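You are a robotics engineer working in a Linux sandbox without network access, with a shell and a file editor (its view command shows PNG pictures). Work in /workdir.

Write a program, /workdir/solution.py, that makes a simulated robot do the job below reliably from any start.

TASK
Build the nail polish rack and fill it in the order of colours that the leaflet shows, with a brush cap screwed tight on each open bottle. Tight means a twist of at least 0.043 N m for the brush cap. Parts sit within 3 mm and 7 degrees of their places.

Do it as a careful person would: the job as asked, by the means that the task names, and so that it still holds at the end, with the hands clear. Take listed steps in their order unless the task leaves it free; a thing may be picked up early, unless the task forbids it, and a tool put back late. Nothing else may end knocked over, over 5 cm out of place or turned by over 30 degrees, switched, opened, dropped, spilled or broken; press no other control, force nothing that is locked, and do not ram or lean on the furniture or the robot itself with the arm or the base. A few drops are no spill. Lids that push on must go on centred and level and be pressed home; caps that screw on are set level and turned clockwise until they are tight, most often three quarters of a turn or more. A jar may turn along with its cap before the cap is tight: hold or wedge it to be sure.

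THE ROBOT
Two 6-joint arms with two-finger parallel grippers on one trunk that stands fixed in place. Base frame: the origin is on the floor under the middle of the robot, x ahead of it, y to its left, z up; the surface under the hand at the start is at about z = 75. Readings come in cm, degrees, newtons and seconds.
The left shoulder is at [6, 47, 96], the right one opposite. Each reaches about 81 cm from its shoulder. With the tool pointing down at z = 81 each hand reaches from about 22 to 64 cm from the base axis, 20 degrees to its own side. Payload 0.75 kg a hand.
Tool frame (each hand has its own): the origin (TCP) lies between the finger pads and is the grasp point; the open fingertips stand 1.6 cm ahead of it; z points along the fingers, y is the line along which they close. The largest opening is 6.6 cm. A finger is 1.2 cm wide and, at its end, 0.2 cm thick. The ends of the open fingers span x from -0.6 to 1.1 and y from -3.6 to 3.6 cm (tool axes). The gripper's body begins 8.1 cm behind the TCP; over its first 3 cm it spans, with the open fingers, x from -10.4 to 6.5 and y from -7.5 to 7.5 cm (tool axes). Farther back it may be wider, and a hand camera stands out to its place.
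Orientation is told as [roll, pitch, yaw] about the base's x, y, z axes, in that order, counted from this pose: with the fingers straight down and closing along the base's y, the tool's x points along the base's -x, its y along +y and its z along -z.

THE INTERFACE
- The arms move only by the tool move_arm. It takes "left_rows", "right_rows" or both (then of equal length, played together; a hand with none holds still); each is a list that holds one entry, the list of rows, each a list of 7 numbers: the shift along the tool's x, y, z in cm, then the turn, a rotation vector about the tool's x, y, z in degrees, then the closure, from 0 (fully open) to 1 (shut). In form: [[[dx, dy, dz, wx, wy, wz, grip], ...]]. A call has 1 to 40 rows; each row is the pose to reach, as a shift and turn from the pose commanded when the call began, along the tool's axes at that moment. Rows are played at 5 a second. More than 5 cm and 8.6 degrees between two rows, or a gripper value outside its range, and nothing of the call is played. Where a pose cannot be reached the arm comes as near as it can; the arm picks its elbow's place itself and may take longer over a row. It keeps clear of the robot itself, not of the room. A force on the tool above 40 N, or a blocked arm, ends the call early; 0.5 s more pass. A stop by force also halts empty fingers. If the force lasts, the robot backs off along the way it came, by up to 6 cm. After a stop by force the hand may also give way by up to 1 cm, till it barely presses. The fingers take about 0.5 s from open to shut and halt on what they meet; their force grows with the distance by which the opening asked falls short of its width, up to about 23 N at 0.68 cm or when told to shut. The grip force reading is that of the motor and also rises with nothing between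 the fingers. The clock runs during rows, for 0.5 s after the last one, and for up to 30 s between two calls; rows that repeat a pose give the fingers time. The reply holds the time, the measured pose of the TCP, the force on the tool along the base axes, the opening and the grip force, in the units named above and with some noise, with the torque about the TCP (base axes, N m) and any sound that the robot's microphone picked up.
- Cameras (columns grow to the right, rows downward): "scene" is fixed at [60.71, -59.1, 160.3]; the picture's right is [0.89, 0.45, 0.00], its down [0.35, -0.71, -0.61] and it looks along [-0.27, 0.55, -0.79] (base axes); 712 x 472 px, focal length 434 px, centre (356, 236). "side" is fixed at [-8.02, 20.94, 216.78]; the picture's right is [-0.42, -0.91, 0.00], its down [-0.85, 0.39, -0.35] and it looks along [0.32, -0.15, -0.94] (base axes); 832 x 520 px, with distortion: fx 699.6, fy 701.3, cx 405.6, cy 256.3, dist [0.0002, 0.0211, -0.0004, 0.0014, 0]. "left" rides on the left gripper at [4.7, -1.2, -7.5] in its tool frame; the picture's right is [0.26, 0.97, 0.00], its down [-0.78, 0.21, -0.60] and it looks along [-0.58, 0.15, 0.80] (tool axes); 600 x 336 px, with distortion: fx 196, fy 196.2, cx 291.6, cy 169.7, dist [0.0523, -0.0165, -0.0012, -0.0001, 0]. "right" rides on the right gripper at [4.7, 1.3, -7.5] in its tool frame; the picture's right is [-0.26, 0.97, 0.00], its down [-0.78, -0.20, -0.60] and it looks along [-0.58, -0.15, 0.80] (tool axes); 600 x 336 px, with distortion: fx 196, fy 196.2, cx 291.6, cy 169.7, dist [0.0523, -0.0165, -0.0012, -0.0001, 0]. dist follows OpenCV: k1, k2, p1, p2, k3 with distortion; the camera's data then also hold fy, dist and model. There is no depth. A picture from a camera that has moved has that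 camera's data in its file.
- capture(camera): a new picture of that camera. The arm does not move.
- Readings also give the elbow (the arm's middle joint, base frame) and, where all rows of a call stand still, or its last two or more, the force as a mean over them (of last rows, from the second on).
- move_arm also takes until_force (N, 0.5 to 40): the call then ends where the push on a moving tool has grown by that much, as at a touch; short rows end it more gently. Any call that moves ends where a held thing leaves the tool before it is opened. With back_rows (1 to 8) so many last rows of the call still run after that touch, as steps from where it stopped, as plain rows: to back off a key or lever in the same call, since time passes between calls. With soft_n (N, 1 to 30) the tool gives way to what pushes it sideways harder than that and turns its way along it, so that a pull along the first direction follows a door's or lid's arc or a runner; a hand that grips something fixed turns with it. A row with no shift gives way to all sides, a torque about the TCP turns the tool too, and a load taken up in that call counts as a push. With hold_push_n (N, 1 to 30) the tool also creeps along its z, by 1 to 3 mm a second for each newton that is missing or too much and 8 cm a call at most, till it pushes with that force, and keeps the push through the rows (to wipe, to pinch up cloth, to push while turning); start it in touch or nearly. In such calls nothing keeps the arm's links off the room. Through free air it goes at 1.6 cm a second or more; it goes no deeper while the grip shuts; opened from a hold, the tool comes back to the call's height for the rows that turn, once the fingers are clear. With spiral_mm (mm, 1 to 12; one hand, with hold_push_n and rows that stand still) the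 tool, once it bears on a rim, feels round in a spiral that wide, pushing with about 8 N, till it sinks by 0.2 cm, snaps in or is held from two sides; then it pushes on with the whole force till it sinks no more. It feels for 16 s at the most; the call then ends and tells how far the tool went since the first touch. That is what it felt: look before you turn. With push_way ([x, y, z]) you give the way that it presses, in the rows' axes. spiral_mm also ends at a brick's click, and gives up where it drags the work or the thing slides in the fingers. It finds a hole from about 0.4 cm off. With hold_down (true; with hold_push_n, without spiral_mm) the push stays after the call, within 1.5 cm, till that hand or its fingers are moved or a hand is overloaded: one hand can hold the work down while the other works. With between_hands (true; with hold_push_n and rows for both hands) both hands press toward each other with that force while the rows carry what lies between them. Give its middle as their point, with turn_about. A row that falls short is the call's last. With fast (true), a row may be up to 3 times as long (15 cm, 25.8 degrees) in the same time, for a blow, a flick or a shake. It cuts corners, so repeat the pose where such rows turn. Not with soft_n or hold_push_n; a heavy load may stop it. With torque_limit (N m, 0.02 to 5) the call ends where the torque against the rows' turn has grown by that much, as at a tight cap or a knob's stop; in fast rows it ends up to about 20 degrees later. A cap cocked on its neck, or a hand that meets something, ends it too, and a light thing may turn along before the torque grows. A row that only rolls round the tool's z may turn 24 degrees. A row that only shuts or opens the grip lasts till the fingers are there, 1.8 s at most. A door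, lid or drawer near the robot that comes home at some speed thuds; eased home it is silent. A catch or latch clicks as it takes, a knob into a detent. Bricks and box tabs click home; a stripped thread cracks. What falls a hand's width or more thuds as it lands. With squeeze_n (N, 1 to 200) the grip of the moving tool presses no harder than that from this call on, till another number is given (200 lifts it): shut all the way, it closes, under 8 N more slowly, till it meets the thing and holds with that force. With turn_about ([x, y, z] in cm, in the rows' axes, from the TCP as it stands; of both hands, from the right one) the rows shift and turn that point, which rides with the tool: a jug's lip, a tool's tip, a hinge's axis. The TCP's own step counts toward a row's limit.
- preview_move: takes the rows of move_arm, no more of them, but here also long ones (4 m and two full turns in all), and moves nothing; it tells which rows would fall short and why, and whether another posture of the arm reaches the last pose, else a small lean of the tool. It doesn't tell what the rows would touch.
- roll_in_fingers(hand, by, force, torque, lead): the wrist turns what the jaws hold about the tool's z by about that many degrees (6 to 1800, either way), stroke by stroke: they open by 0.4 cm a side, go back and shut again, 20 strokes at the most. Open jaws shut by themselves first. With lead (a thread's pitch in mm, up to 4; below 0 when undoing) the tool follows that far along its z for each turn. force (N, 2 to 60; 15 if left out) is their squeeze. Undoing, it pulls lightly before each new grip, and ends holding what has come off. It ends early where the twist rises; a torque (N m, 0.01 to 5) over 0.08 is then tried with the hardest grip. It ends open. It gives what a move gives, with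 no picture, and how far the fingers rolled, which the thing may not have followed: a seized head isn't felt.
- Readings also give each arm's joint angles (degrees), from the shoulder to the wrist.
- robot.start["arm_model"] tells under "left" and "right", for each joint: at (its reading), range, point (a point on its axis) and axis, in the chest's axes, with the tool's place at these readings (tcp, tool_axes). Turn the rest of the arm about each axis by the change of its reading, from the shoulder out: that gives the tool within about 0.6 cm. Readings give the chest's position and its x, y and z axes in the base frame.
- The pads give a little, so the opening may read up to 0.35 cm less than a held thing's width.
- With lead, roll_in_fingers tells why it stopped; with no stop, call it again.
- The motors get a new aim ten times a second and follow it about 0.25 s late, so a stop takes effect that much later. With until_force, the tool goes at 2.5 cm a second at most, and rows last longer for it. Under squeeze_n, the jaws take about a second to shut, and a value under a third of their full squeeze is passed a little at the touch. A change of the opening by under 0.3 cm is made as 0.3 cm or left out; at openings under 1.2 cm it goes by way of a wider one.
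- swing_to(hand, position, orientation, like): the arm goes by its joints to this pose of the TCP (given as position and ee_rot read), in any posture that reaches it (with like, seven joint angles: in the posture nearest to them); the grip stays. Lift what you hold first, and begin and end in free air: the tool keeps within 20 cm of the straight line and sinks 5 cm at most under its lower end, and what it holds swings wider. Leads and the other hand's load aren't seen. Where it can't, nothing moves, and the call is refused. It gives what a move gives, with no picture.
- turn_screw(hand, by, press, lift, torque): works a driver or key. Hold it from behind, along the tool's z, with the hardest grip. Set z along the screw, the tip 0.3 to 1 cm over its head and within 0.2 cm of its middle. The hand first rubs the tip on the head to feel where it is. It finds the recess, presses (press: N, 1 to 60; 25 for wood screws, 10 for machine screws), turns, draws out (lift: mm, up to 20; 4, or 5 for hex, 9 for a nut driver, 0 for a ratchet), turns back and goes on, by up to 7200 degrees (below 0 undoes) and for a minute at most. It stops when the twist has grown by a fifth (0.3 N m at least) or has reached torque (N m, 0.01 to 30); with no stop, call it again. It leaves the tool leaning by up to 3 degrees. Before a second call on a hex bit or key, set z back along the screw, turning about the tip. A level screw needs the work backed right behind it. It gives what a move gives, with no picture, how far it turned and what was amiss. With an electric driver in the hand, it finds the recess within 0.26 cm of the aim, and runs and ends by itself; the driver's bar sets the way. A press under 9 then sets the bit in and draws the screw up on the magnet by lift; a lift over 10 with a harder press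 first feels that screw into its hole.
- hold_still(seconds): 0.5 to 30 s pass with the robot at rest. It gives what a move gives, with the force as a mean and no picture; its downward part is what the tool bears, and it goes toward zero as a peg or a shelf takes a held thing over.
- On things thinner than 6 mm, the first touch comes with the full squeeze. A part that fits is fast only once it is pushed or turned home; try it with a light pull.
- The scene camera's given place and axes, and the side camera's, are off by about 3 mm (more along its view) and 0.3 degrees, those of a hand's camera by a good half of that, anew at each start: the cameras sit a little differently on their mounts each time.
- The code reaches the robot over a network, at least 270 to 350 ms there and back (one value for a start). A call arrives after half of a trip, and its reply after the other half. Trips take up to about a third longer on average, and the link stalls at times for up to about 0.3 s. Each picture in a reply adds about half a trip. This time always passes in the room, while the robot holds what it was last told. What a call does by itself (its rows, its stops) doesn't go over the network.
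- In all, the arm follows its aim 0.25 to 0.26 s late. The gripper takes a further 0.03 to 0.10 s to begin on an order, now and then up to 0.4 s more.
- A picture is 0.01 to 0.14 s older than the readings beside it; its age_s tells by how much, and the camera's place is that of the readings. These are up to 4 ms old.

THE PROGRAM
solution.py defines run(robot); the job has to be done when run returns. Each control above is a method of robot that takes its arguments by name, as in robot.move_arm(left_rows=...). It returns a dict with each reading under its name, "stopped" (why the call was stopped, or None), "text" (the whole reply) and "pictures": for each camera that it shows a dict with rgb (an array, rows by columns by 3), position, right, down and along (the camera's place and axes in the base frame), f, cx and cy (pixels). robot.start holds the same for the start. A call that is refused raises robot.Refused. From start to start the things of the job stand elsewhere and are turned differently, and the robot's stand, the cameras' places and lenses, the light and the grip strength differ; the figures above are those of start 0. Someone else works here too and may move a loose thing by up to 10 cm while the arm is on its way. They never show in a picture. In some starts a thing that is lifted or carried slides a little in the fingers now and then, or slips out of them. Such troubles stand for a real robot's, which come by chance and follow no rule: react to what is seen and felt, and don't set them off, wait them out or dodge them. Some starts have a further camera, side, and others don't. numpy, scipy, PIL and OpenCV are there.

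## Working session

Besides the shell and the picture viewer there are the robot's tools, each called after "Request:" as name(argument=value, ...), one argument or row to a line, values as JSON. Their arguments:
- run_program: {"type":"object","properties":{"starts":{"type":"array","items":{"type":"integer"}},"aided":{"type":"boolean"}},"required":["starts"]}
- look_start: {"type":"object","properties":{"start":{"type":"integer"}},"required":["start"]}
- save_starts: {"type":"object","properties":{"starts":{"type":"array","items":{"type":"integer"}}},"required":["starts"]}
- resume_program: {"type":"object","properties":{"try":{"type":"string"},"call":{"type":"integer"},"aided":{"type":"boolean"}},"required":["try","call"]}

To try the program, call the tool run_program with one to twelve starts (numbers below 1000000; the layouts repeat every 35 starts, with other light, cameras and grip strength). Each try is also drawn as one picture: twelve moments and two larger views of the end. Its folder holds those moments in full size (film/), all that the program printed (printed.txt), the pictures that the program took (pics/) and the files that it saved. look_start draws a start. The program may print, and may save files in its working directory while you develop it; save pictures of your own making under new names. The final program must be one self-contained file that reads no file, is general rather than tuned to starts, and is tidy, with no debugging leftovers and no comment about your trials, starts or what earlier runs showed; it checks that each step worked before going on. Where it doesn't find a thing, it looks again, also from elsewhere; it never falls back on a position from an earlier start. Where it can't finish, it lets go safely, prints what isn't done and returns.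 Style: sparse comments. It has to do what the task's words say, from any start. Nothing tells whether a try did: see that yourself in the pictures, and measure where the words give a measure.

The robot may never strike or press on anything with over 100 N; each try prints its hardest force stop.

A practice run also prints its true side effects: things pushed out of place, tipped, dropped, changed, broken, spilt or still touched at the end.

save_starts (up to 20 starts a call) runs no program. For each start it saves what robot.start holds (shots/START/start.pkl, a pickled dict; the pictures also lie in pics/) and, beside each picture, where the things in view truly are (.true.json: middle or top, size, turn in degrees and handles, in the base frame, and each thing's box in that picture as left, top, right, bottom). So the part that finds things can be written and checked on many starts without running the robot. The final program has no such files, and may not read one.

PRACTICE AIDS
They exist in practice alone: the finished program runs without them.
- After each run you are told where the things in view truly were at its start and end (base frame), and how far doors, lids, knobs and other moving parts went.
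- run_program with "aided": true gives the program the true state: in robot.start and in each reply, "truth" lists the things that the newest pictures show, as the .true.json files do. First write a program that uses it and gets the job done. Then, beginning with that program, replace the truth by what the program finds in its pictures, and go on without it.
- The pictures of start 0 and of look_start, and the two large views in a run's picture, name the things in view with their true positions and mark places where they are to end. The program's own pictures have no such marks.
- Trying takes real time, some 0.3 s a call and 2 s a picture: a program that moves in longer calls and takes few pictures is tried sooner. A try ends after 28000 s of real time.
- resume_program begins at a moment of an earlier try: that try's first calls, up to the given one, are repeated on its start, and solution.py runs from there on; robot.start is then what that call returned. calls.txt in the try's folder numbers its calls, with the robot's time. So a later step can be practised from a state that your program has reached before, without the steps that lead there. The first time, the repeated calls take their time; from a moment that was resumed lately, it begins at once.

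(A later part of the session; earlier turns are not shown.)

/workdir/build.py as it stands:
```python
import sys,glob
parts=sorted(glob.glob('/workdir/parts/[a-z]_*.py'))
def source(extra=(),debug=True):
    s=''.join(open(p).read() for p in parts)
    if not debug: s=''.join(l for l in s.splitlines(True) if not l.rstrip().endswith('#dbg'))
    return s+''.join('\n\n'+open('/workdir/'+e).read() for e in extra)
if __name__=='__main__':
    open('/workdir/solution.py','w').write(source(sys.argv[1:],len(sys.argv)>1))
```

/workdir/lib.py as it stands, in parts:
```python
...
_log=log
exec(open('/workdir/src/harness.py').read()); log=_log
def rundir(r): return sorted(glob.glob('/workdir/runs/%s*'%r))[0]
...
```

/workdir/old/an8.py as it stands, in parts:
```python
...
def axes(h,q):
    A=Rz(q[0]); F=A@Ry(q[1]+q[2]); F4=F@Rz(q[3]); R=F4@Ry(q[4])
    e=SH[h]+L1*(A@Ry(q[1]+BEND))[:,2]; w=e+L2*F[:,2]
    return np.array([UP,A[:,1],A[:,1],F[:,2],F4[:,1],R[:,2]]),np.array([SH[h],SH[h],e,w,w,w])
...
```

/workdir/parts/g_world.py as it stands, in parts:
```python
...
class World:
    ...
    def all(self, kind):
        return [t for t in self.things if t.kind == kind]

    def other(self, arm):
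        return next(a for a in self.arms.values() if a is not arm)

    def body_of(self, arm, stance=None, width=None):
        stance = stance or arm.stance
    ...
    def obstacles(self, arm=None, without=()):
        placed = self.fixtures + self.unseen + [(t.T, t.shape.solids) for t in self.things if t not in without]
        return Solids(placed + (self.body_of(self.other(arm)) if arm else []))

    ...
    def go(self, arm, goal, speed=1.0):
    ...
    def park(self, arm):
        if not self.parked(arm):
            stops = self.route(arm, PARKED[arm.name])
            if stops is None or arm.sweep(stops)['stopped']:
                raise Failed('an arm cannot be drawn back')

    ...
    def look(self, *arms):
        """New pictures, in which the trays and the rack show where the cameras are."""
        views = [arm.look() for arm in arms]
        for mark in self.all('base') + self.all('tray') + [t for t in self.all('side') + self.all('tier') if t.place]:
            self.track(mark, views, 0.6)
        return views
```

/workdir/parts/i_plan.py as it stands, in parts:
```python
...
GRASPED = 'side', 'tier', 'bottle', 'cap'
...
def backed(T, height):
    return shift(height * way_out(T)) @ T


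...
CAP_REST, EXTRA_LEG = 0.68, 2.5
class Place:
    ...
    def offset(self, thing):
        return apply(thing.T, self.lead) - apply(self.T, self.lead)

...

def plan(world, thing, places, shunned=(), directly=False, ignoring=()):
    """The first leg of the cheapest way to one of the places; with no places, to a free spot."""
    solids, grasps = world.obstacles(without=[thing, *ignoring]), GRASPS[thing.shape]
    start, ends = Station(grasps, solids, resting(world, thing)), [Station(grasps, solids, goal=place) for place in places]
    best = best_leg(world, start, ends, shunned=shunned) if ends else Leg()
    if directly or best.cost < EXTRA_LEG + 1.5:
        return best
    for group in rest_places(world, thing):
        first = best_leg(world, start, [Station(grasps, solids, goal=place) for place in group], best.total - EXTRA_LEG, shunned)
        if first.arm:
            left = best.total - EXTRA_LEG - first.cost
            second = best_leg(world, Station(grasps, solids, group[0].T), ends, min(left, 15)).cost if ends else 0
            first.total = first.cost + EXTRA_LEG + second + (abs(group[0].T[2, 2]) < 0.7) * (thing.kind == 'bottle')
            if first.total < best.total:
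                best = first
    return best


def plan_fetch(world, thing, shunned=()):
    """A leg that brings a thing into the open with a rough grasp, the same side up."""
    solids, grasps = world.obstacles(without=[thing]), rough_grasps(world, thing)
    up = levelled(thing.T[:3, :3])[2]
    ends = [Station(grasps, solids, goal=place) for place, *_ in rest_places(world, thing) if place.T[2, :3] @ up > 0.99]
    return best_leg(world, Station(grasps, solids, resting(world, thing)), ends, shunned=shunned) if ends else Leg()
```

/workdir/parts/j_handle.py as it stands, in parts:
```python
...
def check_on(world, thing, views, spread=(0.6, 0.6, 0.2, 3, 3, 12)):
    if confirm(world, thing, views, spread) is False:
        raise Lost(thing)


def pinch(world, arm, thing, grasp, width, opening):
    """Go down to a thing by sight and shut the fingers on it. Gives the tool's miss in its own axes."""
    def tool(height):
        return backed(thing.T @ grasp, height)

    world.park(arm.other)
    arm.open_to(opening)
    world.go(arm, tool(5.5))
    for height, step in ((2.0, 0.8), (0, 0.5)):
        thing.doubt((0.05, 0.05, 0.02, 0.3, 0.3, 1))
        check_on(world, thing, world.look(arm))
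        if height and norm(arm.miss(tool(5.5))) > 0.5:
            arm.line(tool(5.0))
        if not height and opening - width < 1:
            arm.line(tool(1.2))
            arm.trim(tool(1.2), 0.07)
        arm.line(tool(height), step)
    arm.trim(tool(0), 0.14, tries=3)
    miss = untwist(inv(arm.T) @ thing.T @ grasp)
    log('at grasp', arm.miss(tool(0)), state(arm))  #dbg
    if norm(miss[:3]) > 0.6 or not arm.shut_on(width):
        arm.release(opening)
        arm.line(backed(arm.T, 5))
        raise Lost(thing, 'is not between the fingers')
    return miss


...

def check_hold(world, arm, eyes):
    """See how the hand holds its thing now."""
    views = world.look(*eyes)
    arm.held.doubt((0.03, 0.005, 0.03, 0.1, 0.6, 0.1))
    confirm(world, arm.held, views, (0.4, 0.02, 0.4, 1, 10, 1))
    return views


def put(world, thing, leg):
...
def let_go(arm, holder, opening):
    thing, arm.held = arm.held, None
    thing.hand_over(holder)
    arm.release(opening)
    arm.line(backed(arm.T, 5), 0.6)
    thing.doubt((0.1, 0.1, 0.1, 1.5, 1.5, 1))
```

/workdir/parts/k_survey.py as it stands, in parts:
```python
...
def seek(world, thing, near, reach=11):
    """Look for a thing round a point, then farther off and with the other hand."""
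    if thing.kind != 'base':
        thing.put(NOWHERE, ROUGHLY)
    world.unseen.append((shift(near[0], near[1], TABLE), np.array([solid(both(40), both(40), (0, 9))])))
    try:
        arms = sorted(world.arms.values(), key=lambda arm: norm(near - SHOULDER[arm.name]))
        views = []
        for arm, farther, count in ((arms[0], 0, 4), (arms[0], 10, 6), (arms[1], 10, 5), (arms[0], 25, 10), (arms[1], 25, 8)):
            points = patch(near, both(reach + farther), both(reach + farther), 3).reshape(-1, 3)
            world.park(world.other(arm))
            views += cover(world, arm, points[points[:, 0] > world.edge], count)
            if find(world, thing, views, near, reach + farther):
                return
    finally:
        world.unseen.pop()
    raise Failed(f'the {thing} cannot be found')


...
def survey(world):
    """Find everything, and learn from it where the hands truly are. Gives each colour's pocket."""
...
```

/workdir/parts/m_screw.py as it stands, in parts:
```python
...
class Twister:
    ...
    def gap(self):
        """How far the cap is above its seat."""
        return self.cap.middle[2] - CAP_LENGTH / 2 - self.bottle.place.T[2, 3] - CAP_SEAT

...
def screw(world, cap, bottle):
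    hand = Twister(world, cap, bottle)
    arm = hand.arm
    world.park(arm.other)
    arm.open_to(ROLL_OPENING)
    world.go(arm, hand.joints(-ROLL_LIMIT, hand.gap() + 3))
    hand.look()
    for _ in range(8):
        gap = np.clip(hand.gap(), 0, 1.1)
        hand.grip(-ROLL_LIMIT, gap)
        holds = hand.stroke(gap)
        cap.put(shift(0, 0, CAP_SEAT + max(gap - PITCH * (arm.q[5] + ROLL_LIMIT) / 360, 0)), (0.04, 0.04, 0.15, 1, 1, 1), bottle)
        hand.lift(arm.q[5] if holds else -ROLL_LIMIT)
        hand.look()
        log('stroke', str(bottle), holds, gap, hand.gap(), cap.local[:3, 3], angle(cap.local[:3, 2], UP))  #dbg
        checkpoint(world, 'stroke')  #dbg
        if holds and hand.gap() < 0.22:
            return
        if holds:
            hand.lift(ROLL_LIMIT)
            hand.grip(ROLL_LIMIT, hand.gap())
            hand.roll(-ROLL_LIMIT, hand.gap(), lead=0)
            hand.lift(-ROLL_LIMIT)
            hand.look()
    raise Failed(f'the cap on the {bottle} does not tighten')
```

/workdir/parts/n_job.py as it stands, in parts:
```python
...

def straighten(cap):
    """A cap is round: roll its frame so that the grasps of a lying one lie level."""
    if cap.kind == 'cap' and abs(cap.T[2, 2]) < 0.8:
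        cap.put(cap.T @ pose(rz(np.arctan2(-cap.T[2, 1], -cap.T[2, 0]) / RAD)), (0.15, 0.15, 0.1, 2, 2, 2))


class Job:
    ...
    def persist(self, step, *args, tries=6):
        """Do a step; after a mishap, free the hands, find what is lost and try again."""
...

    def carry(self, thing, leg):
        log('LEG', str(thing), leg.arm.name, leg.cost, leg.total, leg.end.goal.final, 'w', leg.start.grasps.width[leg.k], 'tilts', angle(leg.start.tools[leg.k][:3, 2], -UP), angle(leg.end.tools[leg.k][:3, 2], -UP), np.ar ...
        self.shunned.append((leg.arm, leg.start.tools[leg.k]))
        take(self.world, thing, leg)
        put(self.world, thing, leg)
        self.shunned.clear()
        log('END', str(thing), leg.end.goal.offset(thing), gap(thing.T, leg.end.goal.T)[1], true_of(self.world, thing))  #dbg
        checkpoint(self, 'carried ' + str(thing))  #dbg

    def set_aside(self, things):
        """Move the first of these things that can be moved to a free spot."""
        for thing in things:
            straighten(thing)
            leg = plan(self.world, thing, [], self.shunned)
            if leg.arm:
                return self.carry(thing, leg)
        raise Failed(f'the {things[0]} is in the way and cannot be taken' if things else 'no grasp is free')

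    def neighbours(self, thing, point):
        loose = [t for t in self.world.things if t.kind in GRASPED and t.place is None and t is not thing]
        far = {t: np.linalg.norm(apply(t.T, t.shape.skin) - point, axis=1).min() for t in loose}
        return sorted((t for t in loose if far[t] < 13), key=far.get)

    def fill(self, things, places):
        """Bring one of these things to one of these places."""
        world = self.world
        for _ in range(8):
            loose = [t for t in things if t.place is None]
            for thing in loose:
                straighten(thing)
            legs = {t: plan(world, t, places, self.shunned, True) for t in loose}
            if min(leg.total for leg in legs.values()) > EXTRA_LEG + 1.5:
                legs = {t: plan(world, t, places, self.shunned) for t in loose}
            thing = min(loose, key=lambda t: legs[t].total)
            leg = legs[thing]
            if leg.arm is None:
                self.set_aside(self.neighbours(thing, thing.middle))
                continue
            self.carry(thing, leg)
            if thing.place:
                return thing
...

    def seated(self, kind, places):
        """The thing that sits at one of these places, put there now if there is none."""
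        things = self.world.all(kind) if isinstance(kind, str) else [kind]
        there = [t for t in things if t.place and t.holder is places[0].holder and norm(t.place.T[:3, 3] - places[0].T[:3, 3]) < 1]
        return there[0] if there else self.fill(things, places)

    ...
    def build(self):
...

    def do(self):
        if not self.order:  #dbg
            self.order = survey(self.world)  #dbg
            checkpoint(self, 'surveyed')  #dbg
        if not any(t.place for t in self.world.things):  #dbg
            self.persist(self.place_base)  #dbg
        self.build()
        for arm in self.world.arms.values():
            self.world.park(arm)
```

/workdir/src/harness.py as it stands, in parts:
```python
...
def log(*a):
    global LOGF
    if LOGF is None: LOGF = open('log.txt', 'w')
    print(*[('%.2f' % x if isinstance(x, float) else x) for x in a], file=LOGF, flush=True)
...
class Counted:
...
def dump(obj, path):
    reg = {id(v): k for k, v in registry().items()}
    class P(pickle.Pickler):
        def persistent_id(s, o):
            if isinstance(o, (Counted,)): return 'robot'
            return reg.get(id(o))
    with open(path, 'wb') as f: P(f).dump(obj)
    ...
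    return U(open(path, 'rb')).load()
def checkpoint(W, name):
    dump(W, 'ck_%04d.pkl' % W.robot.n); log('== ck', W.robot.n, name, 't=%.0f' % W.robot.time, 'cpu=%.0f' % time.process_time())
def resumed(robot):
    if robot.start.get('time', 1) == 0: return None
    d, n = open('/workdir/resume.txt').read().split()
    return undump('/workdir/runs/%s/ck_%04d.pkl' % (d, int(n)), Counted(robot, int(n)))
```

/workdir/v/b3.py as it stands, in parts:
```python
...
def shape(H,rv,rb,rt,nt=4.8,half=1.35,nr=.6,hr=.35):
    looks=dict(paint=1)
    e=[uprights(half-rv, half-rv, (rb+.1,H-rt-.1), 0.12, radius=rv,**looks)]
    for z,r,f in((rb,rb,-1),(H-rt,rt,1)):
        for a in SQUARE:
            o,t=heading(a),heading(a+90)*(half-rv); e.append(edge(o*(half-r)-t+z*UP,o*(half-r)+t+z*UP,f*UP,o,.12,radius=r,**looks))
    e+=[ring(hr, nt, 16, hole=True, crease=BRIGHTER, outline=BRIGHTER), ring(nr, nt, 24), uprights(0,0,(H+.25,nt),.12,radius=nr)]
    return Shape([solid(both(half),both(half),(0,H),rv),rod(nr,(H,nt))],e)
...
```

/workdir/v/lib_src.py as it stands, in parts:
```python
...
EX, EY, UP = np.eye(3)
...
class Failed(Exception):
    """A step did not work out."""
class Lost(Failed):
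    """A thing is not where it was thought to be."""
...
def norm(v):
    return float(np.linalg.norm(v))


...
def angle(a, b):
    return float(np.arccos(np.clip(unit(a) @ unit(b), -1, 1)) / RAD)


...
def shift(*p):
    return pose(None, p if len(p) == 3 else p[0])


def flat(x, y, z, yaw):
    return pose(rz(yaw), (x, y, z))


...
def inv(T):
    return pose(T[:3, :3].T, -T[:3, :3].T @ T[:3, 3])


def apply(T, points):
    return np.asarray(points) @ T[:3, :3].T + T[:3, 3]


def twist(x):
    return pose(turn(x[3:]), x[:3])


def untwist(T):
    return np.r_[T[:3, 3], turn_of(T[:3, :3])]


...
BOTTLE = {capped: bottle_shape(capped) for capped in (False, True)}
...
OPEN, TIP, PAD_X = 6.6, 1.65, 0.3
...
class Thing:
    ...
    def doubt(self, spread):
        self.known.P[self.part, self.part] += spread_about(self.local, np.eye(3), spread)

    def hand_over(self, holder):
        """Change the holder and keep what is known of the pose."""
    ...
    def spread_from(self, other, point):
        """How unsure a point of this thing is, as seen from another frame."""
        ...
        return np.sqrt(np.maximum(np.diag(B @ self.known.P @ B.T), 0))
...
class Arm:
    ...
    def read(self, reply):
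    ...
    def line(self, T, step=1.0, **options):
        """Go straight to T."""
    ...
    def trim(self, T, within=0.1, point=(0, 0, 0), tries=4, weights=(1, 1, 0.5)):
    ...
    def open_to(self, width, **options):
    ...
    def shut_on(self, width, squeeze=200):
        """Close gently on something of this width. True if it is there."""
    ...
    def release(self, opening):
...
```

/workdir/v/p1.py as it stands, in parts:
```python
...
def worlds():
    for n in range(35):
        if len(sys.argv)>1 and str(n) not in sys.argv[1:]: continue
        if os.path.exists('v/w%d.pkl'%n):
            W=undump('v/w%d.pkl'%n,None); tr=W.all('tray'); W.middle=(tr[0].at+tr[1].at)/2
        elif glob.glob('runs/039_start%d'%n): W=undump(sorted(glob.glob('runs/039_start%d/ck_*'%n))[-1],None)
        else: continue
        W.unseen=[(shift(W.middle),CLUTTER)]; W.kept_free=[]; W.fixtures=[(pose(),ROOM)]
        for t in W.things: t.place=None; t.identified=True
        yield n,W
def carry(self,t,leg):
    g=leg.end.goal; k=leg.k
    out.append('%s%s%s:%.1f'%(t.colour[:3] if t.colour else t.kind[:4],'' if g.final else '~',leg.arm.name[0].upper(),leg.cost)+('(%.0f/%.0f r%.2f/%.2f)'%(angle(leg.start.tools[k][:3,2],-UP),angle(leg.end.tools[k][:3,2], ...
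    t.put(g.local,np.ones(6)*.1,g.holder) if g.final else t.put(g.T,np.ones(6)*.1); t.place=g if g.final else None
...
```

```bash
cd /workdir && python3 - <<'EOF'
p='/workdir/parts/j_handle.py'; s=open(p).read()
a=s.index('def pinch('); b=s.index('def check_hold')
s=s[:a]+'''def descend(world, arm, thing, grasp, width, opening):
    """Go down by sight till the thing is between the fingers. Gives the tool's miss in its own axes."""
    def tool(height):
        return backed(thing.T @ grasp, height)

    world.park(arm.other)
    arm.open_to(opening)
    world.go(arm, tool(5.5))
    for height, step in ((2.0, 0.8), (0, 0.5)):
        thing.doubt((0.05, 0.05, 0.02, 0.3, 0.3, 1))
        check_on(world, thing, world.look(arm))
        if height and norm(arm.miss(tool(5.5))) > 0.5:
            arm.line(tool(5.0))
        if not height and opening - width < 1:
            arm.line(tool(1.2))
            arm.trim(tool(1.2), 0.07)
        arm.line(tool(height), step)
    arm.trim(tool(0), 0.14, tries=3)
    log('at grasp', arm.miss(tool(0)), state(arm))  #dbg
    return untwist(inv(arm.T) @ thing.T @ grasp)


def pinch(world, arm, thing, grasp, width, opening):
    miss = descend(world, arm, thing, grasp, width, opening)
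    if norm(miss[:3]) > 0.6 or not arm.shut_on(width):
        arm.release(opening)
        arm.line(backed(arm.T, 5))
        raise Lost(thing, 'is not between the fingers')
    return miss


def take(world, thing, leg):
    arm, grasps, k = leg.arm, leg.start.grasps, leg.k
    miss = pinch(world, arm, thing, grasps.T[k], grasps.width[k], leg.start.opening(k)[1])
    thing.put(twist(miss * (1, 0, 1, 0, 1, 0)) @ inv(grasps.T[k]), (0.12, 0.03, 0.12, 1.2, 2.5, 4 if grasps.round[k] else 1.2), arm)
    arm.held, thing.place = thing, None
    arm.line(shift(0, 0, 1.6) @ arm.T, 0.5)
    arm.line(backed(arm.T, 2.5))
    check_hold(world, arm, [arm])
    log('in hand', untwist(thing.local @ grasps.T[k]), thing.spread_from(arm, (0, 0, 0)), arm.width)  #dbg


def fetch(world, thing, leg):
    """Move a thing into the open with a light, rough grasp, and see how it has come to lie."""
    arm, grasps, k = leg.arm, leg.start.grasps, leg.k
    opening = leg.start.opening(k)[1]
    descend(world, arm, thing, grasps.T[k], grasps.width[k], opening)
    arm.shut_on(grasps.width[k], 10)
    log('rough', grasps.width[k], arm.width)  #dbg
    thing.hand_over(arm)
    arm.held, arm.held_width = thing, 0.6
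    if arm.width > 0.25:
        tool = leg.end.goal.T @ inv(thing.local)
        arm.line(backed(arm.T, 4), 0.5)
        world.go(arm, backed(tool, 3), 0.6)
        arm.line(shift(0, 0, 0.1) @ tool, 0.4)
    let_go(arm, None, min(max(opening, arm.width + 2), OPEN))
    seek(world, thing, thing.middle, 6)


'''+s[b:]
open(p,'w').write(s)

p='/workdir/parts/n_job.py'; s=open(p).read()
a=s.index('    def carry('); b=s.index('    def seated(')
s=s[:a]+'''    def carry(self, thing, leg):
        log('LEG', str(thing), leg.arm.name, leg.cost, leg.total, 'ROUGH' * leg.start.grasps.rough, leg.end.goal.final, 'w', leg.start.grasps.width[leg.k], 'tilts', angle(leg.start.tools[leg.k][:3, 2], -UP), angle(leg.end.tools[leg.k][:3, 2], -UP), np.array([leg.start.opening(leg.k), leg.end.opening(leg.k)]).ravel())  #dbg
        self.shunned.append((leg.arm, leg.start.tools[leg.k]))
        if leg.start.grasps.rough:
            fetch(self.world, thing, leg)
        else:
            take(self.world, thing, leg)
            put(self.world, thing, leg)
            self.shunned.clear()
        log('END', str(thing), leg.end.goal.offset(thing), gap(thing.T, leg.end.goal.T)[1], true_of(self.world, thing))  #dbg
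        checkpoint('carried ' + str(thing))  #dbg

    def set_aside(self, things):
        """Move the first of these things that can be moved to a free spot."""
        for planner, thing in itertools.product((plan, plan_fetch), things):
            straighten(thing)
            leg = planner(self.world, thing, shunned=self.shunned)
            if leg.arm:
                return self.carry(thing, leg)
        raise Failed(f'the {things[0]} cannot be taken')

    def neighbours(self, thing, point):
        loose = [t for t in self.world.things if t.kind in GRASPED and t.place is None and t is not thing]
        far = {t: np.linalg.norm(apply(t.T, t.shape.skin) - point, axis=1).min() for t in loose}
        return sorted((t for t in loose if far[t] < 13), key=far.get)

    def make_way(self, thing, places):
        """Move what keeps the hand from a thing or from its place; or else the thing itself, into the open."""
        near = self.neighbours(thing, thing.middle) + self.neighbours(thing, places[0].T[:3, 3])
        for ignoring in [[t] for t in near[:4]] + [near] * (len(near) > 1):
            if plan(self.world, thing, places, self.shunned, ignoring=ignoring).total < DOUBTFUL:
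                return self.set_aside(ignoring)
        leg = plan_fetch(self.world, thing, self.shunned)
        if leg.arm:
            return self.carry(thing, leg)
        self.set_aside(near + [thing])

    def fill(self, things, places):
        """Bring one of these things to one of these places."""
        world = self.world
        for attempt in range(8):
            loose = [t for t in things if t.place is None]
            for thing in loose:
                straighten(thing)
            legs = {t: plan(world, t, places, self.shunned, True) for t in loose}
            if min(leg.total for leg in legs.values()) > EXTRA_LEG + 1.5:
                legs = {t: plan(world, t, places, self.shunned) for t in loose}
            thing = min(loose, key=lambda t: legs[t].total)
            if legs[thing].arm is None:
                self.make_way(loose[attempt % len(loose)], places)
                continue
            self.carry(thing, legs[thing])
            if thing.place:
                return thing
        raise Failed(f'no way was found to put the {thing} in its place')

'''+s[b:]
s=s.replace("checkpoint(self, ","checkpoint(")
a=s.index('    def do(')
s=s[:a]+'''    def do(self):
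        self.order = survey(self.world)
        checkpoint('surveyed')  #dbg
        self.persist(self.place_base)
        self.build()
        for arm in self.world.arms.values():
            self.world.park(arm)
'''
s=s.replace("def straighten(cap):","DOUBTFUL = 12\n\n\ndef straighten(cap):")
open(p,'w').write(s)
p='/workdir/parts/m_screw.py'; s=open(p).read()
s=s.replace("checkpoint(world, 'stroke')","checkpoint('stroke')")
open(p,'w').write(s)
p='/workdir/parts/i_plan.py'; s=open(p).read()
s=s.replace("def plan(world, thing, places, shunned=()","def plan(world, thing, places=(), shunned=()")
open(p,'w').write(s)
p='/workdir/parts/g_world.py'; s=open(p).read()
s=s.replace('''    def other(self, arm):
        return next(a for a in self.arms.values() if a is not arm)

''','').replace('self.other(arm)','arm.other')
open(p,'w').write(s)
p='/workdir/parts/k_survey.py'; s=open(p).read()
s=s.replace('world.other(arm)','arm.other')
open(p,'w').write(s)
p='/workdir/src/harness.py'; s=open(p).read()
s=s.replace('''def checkpoint(W, name):
    dump(W, 'ck_%04d.pkl' % W.robot.n); log('== ck', W.robot.n, name, 't=%.0f' % W.robot.time, 'cpu=%.0f' % time.process_time())''','''JOB = None
def checkpoint(name):
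    R = JOB.world.robot
    dump(JOB, 'ck_%04d.pkl' % R.n); log('== ck', R.n, name, 't=%.0f' % R.time, 'cpu=%.0f' % time.process_time()); JOB.world.views = None''')
open(p,'w').write(s)
p='/workdir/v/p1.py'; s=open(p).read()
s=s.replace("        for t in W.things: t.place=None;","        W.arms['left'].other,W.arms['right'].other=W.arms['right'],W.arms['left']\n        for t in W.things: t.place=None;")
s=s.replace("'' if g.final else '~'","'' if g.final else '!' if leg.start.grasps.rough else '~'")
open(p,'w').write(s)
EOF
cat > src/dev.py <<'EOF'
def state(a):
    r = a.robot.last; h = a.name
    return 'F %s w %.2f' % (np.round(r.get(h + '_mean force', r[h + '_ft_force']), 0), a.width)
NAMES = {'tier': 'pocket tier', 'side': 'stepped side', 'base': 'polish rack base', 'bottle': 'polish bottle', 'cap': 'brush cap'}
def true_of(W, t):
    T = W.robot.truth
    if not T: return ''
    B = [x for x in T if x['name'] == NAMES['base']]; L = [x for x in T if x['name'] == NAMES[t.kind]]
    if not B or not L: return 'unseen'
    fix = flat(*B[0]['centre'], B[0]['yaw']) @ inv(W.all('base')[0].T)
    c = (0, 0, {'bottle': 3.55 if t.shape is BOTTLE[True] else 2.4, 'cap': .5}.get(t.kind, 0))
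    goal = t.T if t.place is None else t.place.T if t.kind != 'bottle' else W.all('base')[0].T @ t.holder.place.local @ t.place.local
    c = apply(fix @ goal, c); u = min(L, key=lambda x: norm(x['centre'] - c))
    return 'TRUE %s tilt %.1f' % (u['centre'] - c, u['tilt']) if norm(u['centre'] - c) < 3 else 'unseen'
def run(robot):
    global JOB, survey
    JOB = job = resumed(robot) or Job(Counted(robot))
    if job.order: survey = lambda w: job.order
    if any(t.place for t in job.world.things): Job.place_base = lambda s: None
    try:
        job.do(); print('DONE'); log('DONE', job.world.robot.time)
    except Exception as e:
        log(traceback.format_exc()); print('FAIL', e); checkpoint('failed')
EOF
(./py v/p1.py 0 1 2 3 4 5 6 7 8 9 10 11 > v/o1.txt 2>&1 &  ./py v/p1.py 12 13 14 15 16 17 18 19 20 21 22 26 > v/o2.txt 2>&1; wait); cat v/o1.txt v/o2.txt
```

```text
0 14s site 259.8 4.6 (([35.91, 4.41]), 80.0, 'left', ['cap']) cap!R:6.7(17/16 r-0.05/0.04) site 259.8 3.8 (([35.91, 4.41]), 80.0, 'left', []) site 0.9 0.9 None sideL:0.1 sideL:0.0 tierL:0.0 tierL:0.0 tierL:0.0 broR:0.9 pinR:0.7 purR:0.6 bluR:0.3 teaR:2.4 greR:0.2 yelR:0.2 oraR:0.8 red~R:0.7 redR:2.7 capR:2.8 [30] capR:2.8 [29] capR:5.5(33/60 r0.03/0.60) [37] cap~R:4.4(15/15 r0.13/0.14) capR:2.8 [44]
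1 32s site 1.9 1.7 (([31.12, 0.97]), -20.0, 'right', ['teal bottle']) tea~R:0.0 site 1.9 0.9 (([31.12, 0.97]), -20.0, 'right', []) site -0.8 -0.8 None sideL:0.1 sideL:0.0 tierL:0.0 tierL:0.0 tierL:0.0 broR:0.1 pinR:0.1 purR:0.1 bluR:1.0 teaR:5.9(33/60 r0.35/0.60) gre~R:0.0 greR:1.9 yelR:1.0 oraR:0.8 redR:0.8 capR:3.3 [28] cap~R:0.6 capR:2.9 [43] cap~R:2.3 capR:3.1 [36] cap~R:4.6(20/21 r0.05/0.00) capR:2.9 [34]
2 20s site 256.2 3.1 (([29.85, -0.43]), -9.999999999999915, 'right', ['cap']) cap~R:3.4 site 256.2 2.3 (([29.85, -0.43]), -9.999999999999915, 'right', []) site 0.3 0.3 None sideL:0.4 sideL:0.0 tierL:0.0 tierL:0.0 tierL:0.0 purR:0.2 pinR:0.1 broR:0.1 greR:0.2 teaR:2.3 bluR:0.1 red~R:1.6 redL:6.7(47/45 r-0.06/0.60) oraR:0.8 yelR:0.8 capR:3.0 [24] capR:3.2 [26] capR:4.9(29/60 r0.04/0.60) [17] capR:5.7(41/53 r-0.09/0.60) [32]
3 19s site 266.2 4.2 (([35.8 , 1.31]), 90.0, 'left', ['red bottle']) red~R:0.4 site 266.2 3.4 (([35.8 , 1.31]), 90.0, 'left', []) site 0.4 0.4 None sideL:0.2 sideL:0.0 tierL:0.1 tierL:0.0 tierL:0.0 bro~R:1.4 broR:2.3 pinR:0.3 purR:0.3 bluR:0.3 teaR:1.8 greR:0.1 yelR:0.1 oraR:0.8 redR:2.2 capR:4.2(48/45 r0.23/0.60) [24] capR:4.7(31/60 r0.12/0.60) [23] capR:3.4 [33] cap~R:0.6 capR:2.9 [39]
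4 35s site 4.6 4.0 (([35.11, -5.65]), 0.0, 'right', []) site 2.6 2.6 None sideR:1.6 sideL:0.0 tierL:0.3 tierL:0.1 tierL:0.1 broR:0.1 pinR:0.1 purR:0.1 bluR:0.1 teaR:2.3 greR:0.1 yel~R:3.1 yel~R:1.3 yelR:0.1 oraR:0.8 redR:0.8 capR:3.0 [31] capR:5.7(41/53 r-0.10/0.60) [30] cap~R:1.7 capR:2.9 [38] cap~R:2.9 capR:2.9 [45]
5 29s site 51.6 1.9 (([29.86, -1.38]), -10.0, 'right', []) site 0.3 0.3 None sideL:0.8 sideL:0.0 tierL:0.0 tierL:0.0 tierL:0.0 purR:0.4 pin~R:0.4 pinR:2.3 broR:0.1 greR:0.1 teaR:2.3 bluR:0.1 redR:0.1 ora~R:6.1(35/33 r-0.12/0.35) ora~R:1.3 oraR:0.8 yelR:0.8 capR:3.5 [27] capR:4.5(32/60 r0.17/0.60) [23] capR:5.9(34/60 r-0.07/0.60) [21] cap~R:3.9(21/23 r0.01/0.14) capR:2.9 [34]
6 17s site 280.9 9.0 (([40.73, -4.58]), -79.99999999999999, 'right', []) site 6.3 5.5 (([39.73, -1.58]), -10.0, 'right', []) site 4.1 4.1 None sideL:2.2 sideL:0.4 tierL:0.1 tierL:0.4 tierL:1.1 purR:0.1 pinR:0.1 bro~R:0.0 broR:1.8 greR:0.2 teaR:2.3 bluR:0.1 redR:1.2 oraR:1.0 yelR:0.9 capR:2.9 [11] capR:4.4(31/60 r-0.03/0.60) [14] cap~R:4.7(15/15 r0.13/0.12) capR:2.9 [28] cap!R:5.9(27/27 r0.15/0.19) capR:3.0 [33]
7 14s site 113.7 1.8 (([30.7 , 3.75]), -20.00000000000003, 'right', []) site -0.2 -0.2 None sideL:0.1 sideL:0.0 tierL:0.0 tierL:0.0 tierL:0.0 pur~R:0.0 purR:4.0(45/45 r0.39/-0.00) pinR:2.0 broR:0.1 greR:1.0 teaR:1.8 bluR:0.1 redR:1.0 oraR:0.8 yel~R:0.3 yelR:4.6(47/45 r0.22/0.20) capR:3.0 [30] capR:3.1 [30] capR:3.3 [20] capR:5.9(39/53 r-0.12/0.60) [26]
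8 35s site 5.5 4.2 (([30.4 , -7.25]), 9.999999999999943, 'right', []) site 2.8 2.8 None sideR:1.5 sideL:0.0 tierL:0.1 tierL:0.1 tierL:0.4 purR:0.1 pinR:0.1 broR:0.1 greR:0.1 teaR:3.2 bluR:0.1 redR:0.1 oraR:0.8 yelR:0.8 capR:4.7(53/38 r0.04/0.60) [35] capR:4.7(32/60 r0.18/0.60) [18] capR:4.8(30/60 r0.11/0.60) [31] cap~R:0.6 capR:2.9 [38]
9 15s site 282.0 6.0 (([39.96, 3.99]), 70.0, 'left', []) site 3.4 3.4 None sideL:0.3 sideL:0.1 tierL:0.1 tierL:0.0 tierL:1.9 broR:1.7 pinR:1.0 purR:0.6 bluR:0.8 teaR:1.4 greR:0.3 yelR:0.3 oraR:1.0 redR:2.0 capR:3.2 [21] capR:5.2(31/60 r0.18/0.60) [17] cap~R:3.3 capR:2.8 [30] cap!R:3.5 capR:2.8 [37]
10 20s site 56.8 2.5 (([31.61, -0.98]), 80.0, 'left', []) site -0.5 -0.5 None sideL:0.2 sideL:0.0 tierL:0.1 tierL:0.0 tierL:0.0 broR:0.2 pinR:0.2 pur~R:2.0 purR:2.8 bluR:0.1 teaR:1.6 greR:0.1 yelR:0.1 oraR:0.8 red~R:2.1 redR:3.0 capR:3.0 [23] capR:3.2 [23] cap~R:0.6 capR:2.9 [32] cap!R:2.7 capR:3.0 [38]
11 25s site 197.7 7.1 (([37.78, 8.43]), -90.00000000000001, 'left', []) site 4.0 3.2 (([37.78, 5.43]), 0.0, 'right', []) site 2.0 2.0 None sideL:0.1 sideL:0.0 tierL:0.0 tierL:0.2 tierL:0.0 bro!R:4.5(12/14 r0.26/0.26) broR:2.3 pinR:0.2 purR:0.1 bluR:1.6 tea~R:2.0 teaR:2.7 greR:0.1 yelR:2.8 oraR:1.3 redR:1.0 capR:4.2(32/60 r0.28/0.10) [28] capR:5.6(34/60 r-0.04/0.60) [43] cap!L:7.2(38/36 r0.02/-0.06) capL:2.9 [36] cap!R:7.5(38/39 r0.11/0.13) cap~R:0.6 capR:2.9 [27]
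12 31s site 3.4 2.1 (([30.49, 1.08]), -40.0, 'right', ['orange bottle']) ora~L:10.0(30/30 r-0.12/0.27) site 3.4 1.3 (([30.49, 1.08]), -40.0, 'right', []) site -0.7 -0.7 None sideL:0.1 sideL:0.0 tierL:0.0 tierL:0.0 tierL:0.0 broR:0.1 pinR:0.1 purR:0.1 bluR:0.2 teaR:1.9 greR:0.1 yelR:1.0 ora~L:1.3 oraL:0.8 redR:0.8 capR:3.0 [29] cap~R:0.9 capR:2.9 [43] cap~R:2.1 capR:2.9 [36] cap!R:3.6 capR:4.3(30/60 r0.27/0.60) [37]
13 17s site 451.7 10.3 (([40.83, 5.36]), 90.0, 'left', []) site 7.1 4.1 (([40.83, 4.36]), 90.0, 'left', []) site 1.4 1.4 None sideL:0.1 sideL:0.0 tierL:0.1 tierL:0.0 tierL:0.2 broR:0.9 pinR:0.4 purR:0.1 bluR:1.7 teaR:2.7 gre~R:0.1 greR:3.0 yelR:2.4 oraR:1.4 redR:1.0 capR:2.9 [22] capR:4.5(31/60 r0.12/0.60) [38] cap~R:8.6(23/21 r-0.13/-0.12) capR:2.8 [33] FAILED the cap cannot be taken
14 1s site 381.7 4.6 (([35.28, 0.31]), -80.0, 'right', ['red bottle']) FAILED the red bottle cannot be taken
15 6s site 123.8 3.1 (([34.91, 1.05]), 80.0, 'right', []) site 0.1 0.1 None sideL:0.1 sideL:0.0 tierL:0.1 tierL:0.0 tierL:0.1 broR:0.6 pinR:0.3 purR:0.2 bluR:0.2 teaR:2.5 greR:0.1 yelR:0.1 oraR:0.8 redR:0.8 capR:2.9 [24] capR:3.2 [26] capR:4.2(39/53 r0.15/0.60) [34] capR:4.3(46/45 r0.19/0.60) [39]
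16 22s site 379.9 7.9 (([38.84, -0.96]), -89.99999999999999, 'right', []) site 4.7 4.7 None sideL:0.9 sideL:0.1 tierL:0.0 tierL:0.2 tierL:1.3 purR:0.1 pinR:0.1 broR:0.1 greR:0.2 teaR:2.3 bluR:0.3 redR:1.1 oraR:1.0 yel~R:1.4 yelR:3.2 capR:2.8 [17] capR:5.8(32/60 r0.19/0.60) [15] capR:6.9(34/60 r-0.10/0.60) [29] cap~R:3.0 capR:2.9 [35]
17 9s site 267.8 4.8 (([36.04, 4.47]), 80.0, 'left', ['orange bottle']) ora~L:0.1 site 267.8 4.0 (([36.04, 4.47]), 80.0, 'left', []) site 1.1 1.1 None sideL:0.1 sideL:0.0 tierL:0.0 tierL:0.0 tierL:0.3 broR:1.0 pinR:0.9 purR:0.7 bluR:0.4 teaR:2.6 gre~R:0.0 greR:2.0 yelR:0.2 oraL:4.1(47/45 r0.23/0.40) redR:0.8 capR:2.9 [28] capR:2.9 [27] capR:3.0 [36] capR:3.8(46/45 r0.21/0.60) [43]
18 26s site 12.1 3.8 (([33.75, 6.31]), -9.999999999999943, 'left', ['teal bottle', 'pink bottle']) tea~R:0.0 site 12.1 3.0 (([33.75, 6.31]), -9.999999999999943, 'left', ['pink bottle']) pin~R:0.0 site 12.1 2.2 (([33.75, 6.31]), -9.999999999999943, 'left', []) site 0.5 0.5 None sideL:0.0 sideL:0.0 tierL:0.0 tierL:0.0 tierL:0.4 broR:0.6 pin~R:2.4 pinL:6.5(33/60 r0.35/0.60) purR:0.1 bluR:1.6 tea~R:4.6(30/30 r0.22/0.60) teaR:7.4(33/60 r0.12/0.60) greR:0.1 yelR:1.9 oraR:1.0 redR:0.8 capR:2.9 [34] capR:5.2(31/60 r-0.11/0.60) [48] cap~L:2.4 capL:2.9 [41] cap!R:6.3(27/29 r0.02/-0.04) capR:3.3 [34]
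19 20s site 124.9 3.2 (([34.96, 1.54]), 90.0, 'left', []) site 0.1 0.1 None sideL:0.1 sideL:0.0 tierL:0.1 tierL:0.0 tierL:0.0 broR:0.6 pinR:0.3 purR:0.2 bluR:0.3 teaR:1.5 greR:0.1 yelR:0.1 oraR:0.8 redR:0.8 capR:3.8(31/60 r0.13/0.60) [25] capR:4.7(32/60 r0.15/0.60) [29] cap~R:0.6 capR:2.8 [35] cap~R:1.1 capR:2.8 [39]
20 19s site 129.0 3.9 (([34.87, 0.33]), 90.0, 'left', ['cap']) cap~R:1.0 site 129.0 3.1 (([34.87, 0.33]), 90.0, 'left', []) site -0.0 -0.0 None sideL:0.1 sideL:0.1 tierL:0.1 tierL:0.0 tierL:0.0 broR:0.6 pinR:0.3 purR:0.2 bluR:0.2 teaR:1.4 greR:0.1 yel~R:0.0 yelR:2.1 ora~R:0.1 oraR:2.3 redR:0.8 capR:3.0 [23] capR:3.9(31/60 r0.12/0.60) [26] cap~R:1.4 capR:2.9 [33] cap~R:1.5 capR:2.9 [38]
21 9s site 54.7 2.5 (([30.64, 2.98]), -20.0, 'left', ['green bottle']) gre~R:0.1 site 54.7 1.7 (([30.64, 2.98]), -20.0, 'left', []) site -0.1 -0.1 None sideL:0.1 sideL:0.0 tierL:0.0 tierL:0.0 tierL:0.0 purR:0.3 pinR:0.3 broR:0.1 gre~R:0.8 greR:2.2 teaR:2.0 bluR:0.1 redR:0.4 oraR:0.8 yelR:0.8 capR:2.4 [29] capR:3.0 [33] capR:3.0 [23] cap~R:2.8 capR:3.0 [22]
22 43s site 161.2 1.9 (([32.42, -0.78]), 0.0, 'left', ['red bottle']) red~R:0.2 site 161.2 1.1 (([32.42, -0.78]), 0.0, 'left', []) site -0.5 -0.5 None sideL:0.1 sideL:0.0 tierL:0.0 tierL:0.0 tierL:0.0 broR:0.2 pinR:0.2 purR:0.5 bluR:0.1 teaR:1.5 gre~R:0.0 greR:2.3 yelR:0.1 oraR:0.8 redR:2.1 capR:3.7(31/60 r0.15/0.60) [24] cap~R:1.8 cap~R:0.6 capR:3.0 [28] cap~R:1.7 capR:3.0 [34] cap~R:4.3(35/38 r0.08/0.07) capR:3.0 [39]
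26 2s site 146.7 11.2 (([ 37.95, -11.31]), 9.999999999999886, 'right', ['orange bottle', 'blue bottle']) ora~R:1.0 site 146.7 10.4 (([ 37.95, -11.31]), 9.999999999999886, 'right', ['blue bottle']) FAILED the blue bottle cannot be taken
```

```bash
cd /workdir && python3 build.py src/harness.py src/dev.py && python3 -c "import solution"
```

```text
(no output)
```

Request:
run_program(
  starts=[15,19],
  aided=true,
)

```text
start 15: the program ran to its end; ended at 2544 s after 1228 calls; force stops 0; side effects: none; picture: runs/040_start15/film.png
truly, at the start (base frame, cm): polish rack base middle [44.2, 8.2, 75.7], turned -83.0 degrees; stepped side middle [36.9, 24.5, 80.1], turned -90.0 degrees; stepped side middle [52.1, 24.5, 80.1], turned -90.0 degrees; pocket tier middle [35.0, 39.5, 76.4], turned -90.0 degrees; pocket tier middle [43.6, 35.7, 76.4], turned -96.0 degrees; pocket tier middle [59.8, 39.6, 76.4], turned -177.0 degrees; polish bottle middle [38.3, -27.8, 79.1], turned 104.0 degrees; polish bottle middle [37.4, -11.5, 79.1], turned 35.0 degrees; polish bottle middle [37.0, -22.1, 79.1], turned -146.0 degrees; polish bottle middle [33.8, -31.4, 79.1], turned 12.0 degrees; polish bottle middle [29.7, -9.4, 77.8], turned -138.0 degrees; polish bottle middle [35.5, -37.8, 79.1], turned 176.0 degrees; polish bottle middle [43.3, -33.3, 78.0], turned 45.0 degrees; polish bottle middle [49.9, -33.9, 78.0], turned -76.0 degrees; polish bottle middle [42.9, -16.8, 78.0], turned -16.0 degrees; brush cap middle [60.5, 2.7, 75.9], turned 139.0 degrees
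truly, at the end (base frame, cm): polish rack base middle [35.3, 1.9, 75.7], turned -7.0 degrees; stepped side middle [43.5, 2.1, 79.9], turned -7.0 degrees; stepped side middle [27.3, 4.1, 79.9], turned -7.0 degrees; pocket tier middle [29.2, -5.4, 77.3], turned 174.0 degrees; pocket tier middle [35.4, 3.1, 81.1], turned 173.0 degrees; pocket tier middle [36.0, 7.7, 83.7], turned 173.0 degrees; polish bottle middle [31.4, -0.2, 80.0], turned 38.0 degrees; polish bottle middle [34.8, -1.2, 80.0], turned -102.0 degrees; polish bottle middle [39.3, -2.2, 80.0], turned 173.0 degrees; polish bottle middle [30.6, 3.7, 84.2], turned 82.0 degrees; polish bottle middle [35.4, 3.1, 83.1], turned 82.0 degrees; polish bottle middle [40.1, 2.5, 84.2], turned 173.0 degrees; polish bottle middle [31.3, 8.3, 85.7], turned -7.0 degrees; polish bottle middle [36.0, 7.7, 85.7], turned 171.0 degrees; polish bottle middle [40.7, 7.2, 85.7], turned -97.0 degrees; brush cap middle [30.7, 19.4, 75.9], turned 145.0 degrees
FAIL 'float' object is not subscriptable

start 19: the program ran to its end; ended at 1924 s after 838 calls; force stops 0; side effects: none; picture: runs/040_start19/film.png
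truly, at the start (base frame, cm): polish rack base middle [42.7, 6.5, 75.7], turned -87.0 degrees; stepped side middle [36.9, 24.5, 80.1], turned -90.0 degrees; stepped side middle [52.1, 24.5, 80.1], turned -90.0 degrees; pocket tier middle [35.0, 47.2, 76.4], turned 102.0 degrees; pocket tier middle [44.0, 39.5, 76.4], turned -90.0 degrees; pocket tier middle [58.8, 36.1, 76.4], turned -4.0 degrees; polish bottle middle [35.5, -12.8, 79.1], turned 88.0 degrees; polish bottle middle [59.4, -37.4, 79.1], turned 144.0 degrees; polish bottle middle [30.7, -33.8, 79.1], turned 18.0 degrees; polish bottle middle [53.6, -22.7, 79.1], turned -29.0 degrees; polish bottle middle [34.5, -19.3, 78.0], turned -2.0 degrees; polish bottle middle [39.6, -20.7, 79.1], turned -123.0 degrees; polish bottle middle [41.0, -40.2, 77.7], turned -67.0 degrees; polish bottle middle [29.8, -20.0, 78.0], turned 107.0 degrees; polish bottle middle [44.1, -25.9, 78.0], turned 169.0 degrees; brush cap middle [55.5, -8.1, 75.9], turned -77.0 degrees
truly, at the end (base frame, cm): polish rack base middle [34.9, 1.7, 75.7], turned 3.0 degrees; stepped side middle [43.0, 3.3, 79.9], turned 3.0 degrees; stepped side middle [26.7, 2.4, 79.9], turned 3.0 degrees; pocket tier middle [35.1, -1.8, 78.5], turned -177.0 degrees; pocket tier middle [34.6, 7.5, 83.7], turned -177.0 degrees; pocket tier middle [34.8, 2.8, 81.1], turned 3.0 degrees; polish bottle middle [30.2, -2.1, 81.6], turned 4.0 degrees; polish bottle middle [35.1, -1.9, 81.6], turned 93.0 degrees; polish bottle middle [39.9, -1.5, 81.6], turned -177.0 degrees; polish bottle middle [30.0, 2.7, 84.2], turned 3.0 degrees; polish bottle middle [34.8, 2.9, 83.1], turned -89.0 degrees; polish bottle middle [39.5, 3.1, 84.2], turned -177.0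 degrees; polish bottle middle [29.8, 7.3, 85.7], turned 91.0 degrees; polish bottle middle [34.6, 7.5, 85.7], turned 2.0 degrees; polish bottle middle [39.3, 7.7, 85.7], turned -178.0 degrees; brush cap middle [34.8, 2.9, 84.9], turned -91.0 degrees
DONE
```

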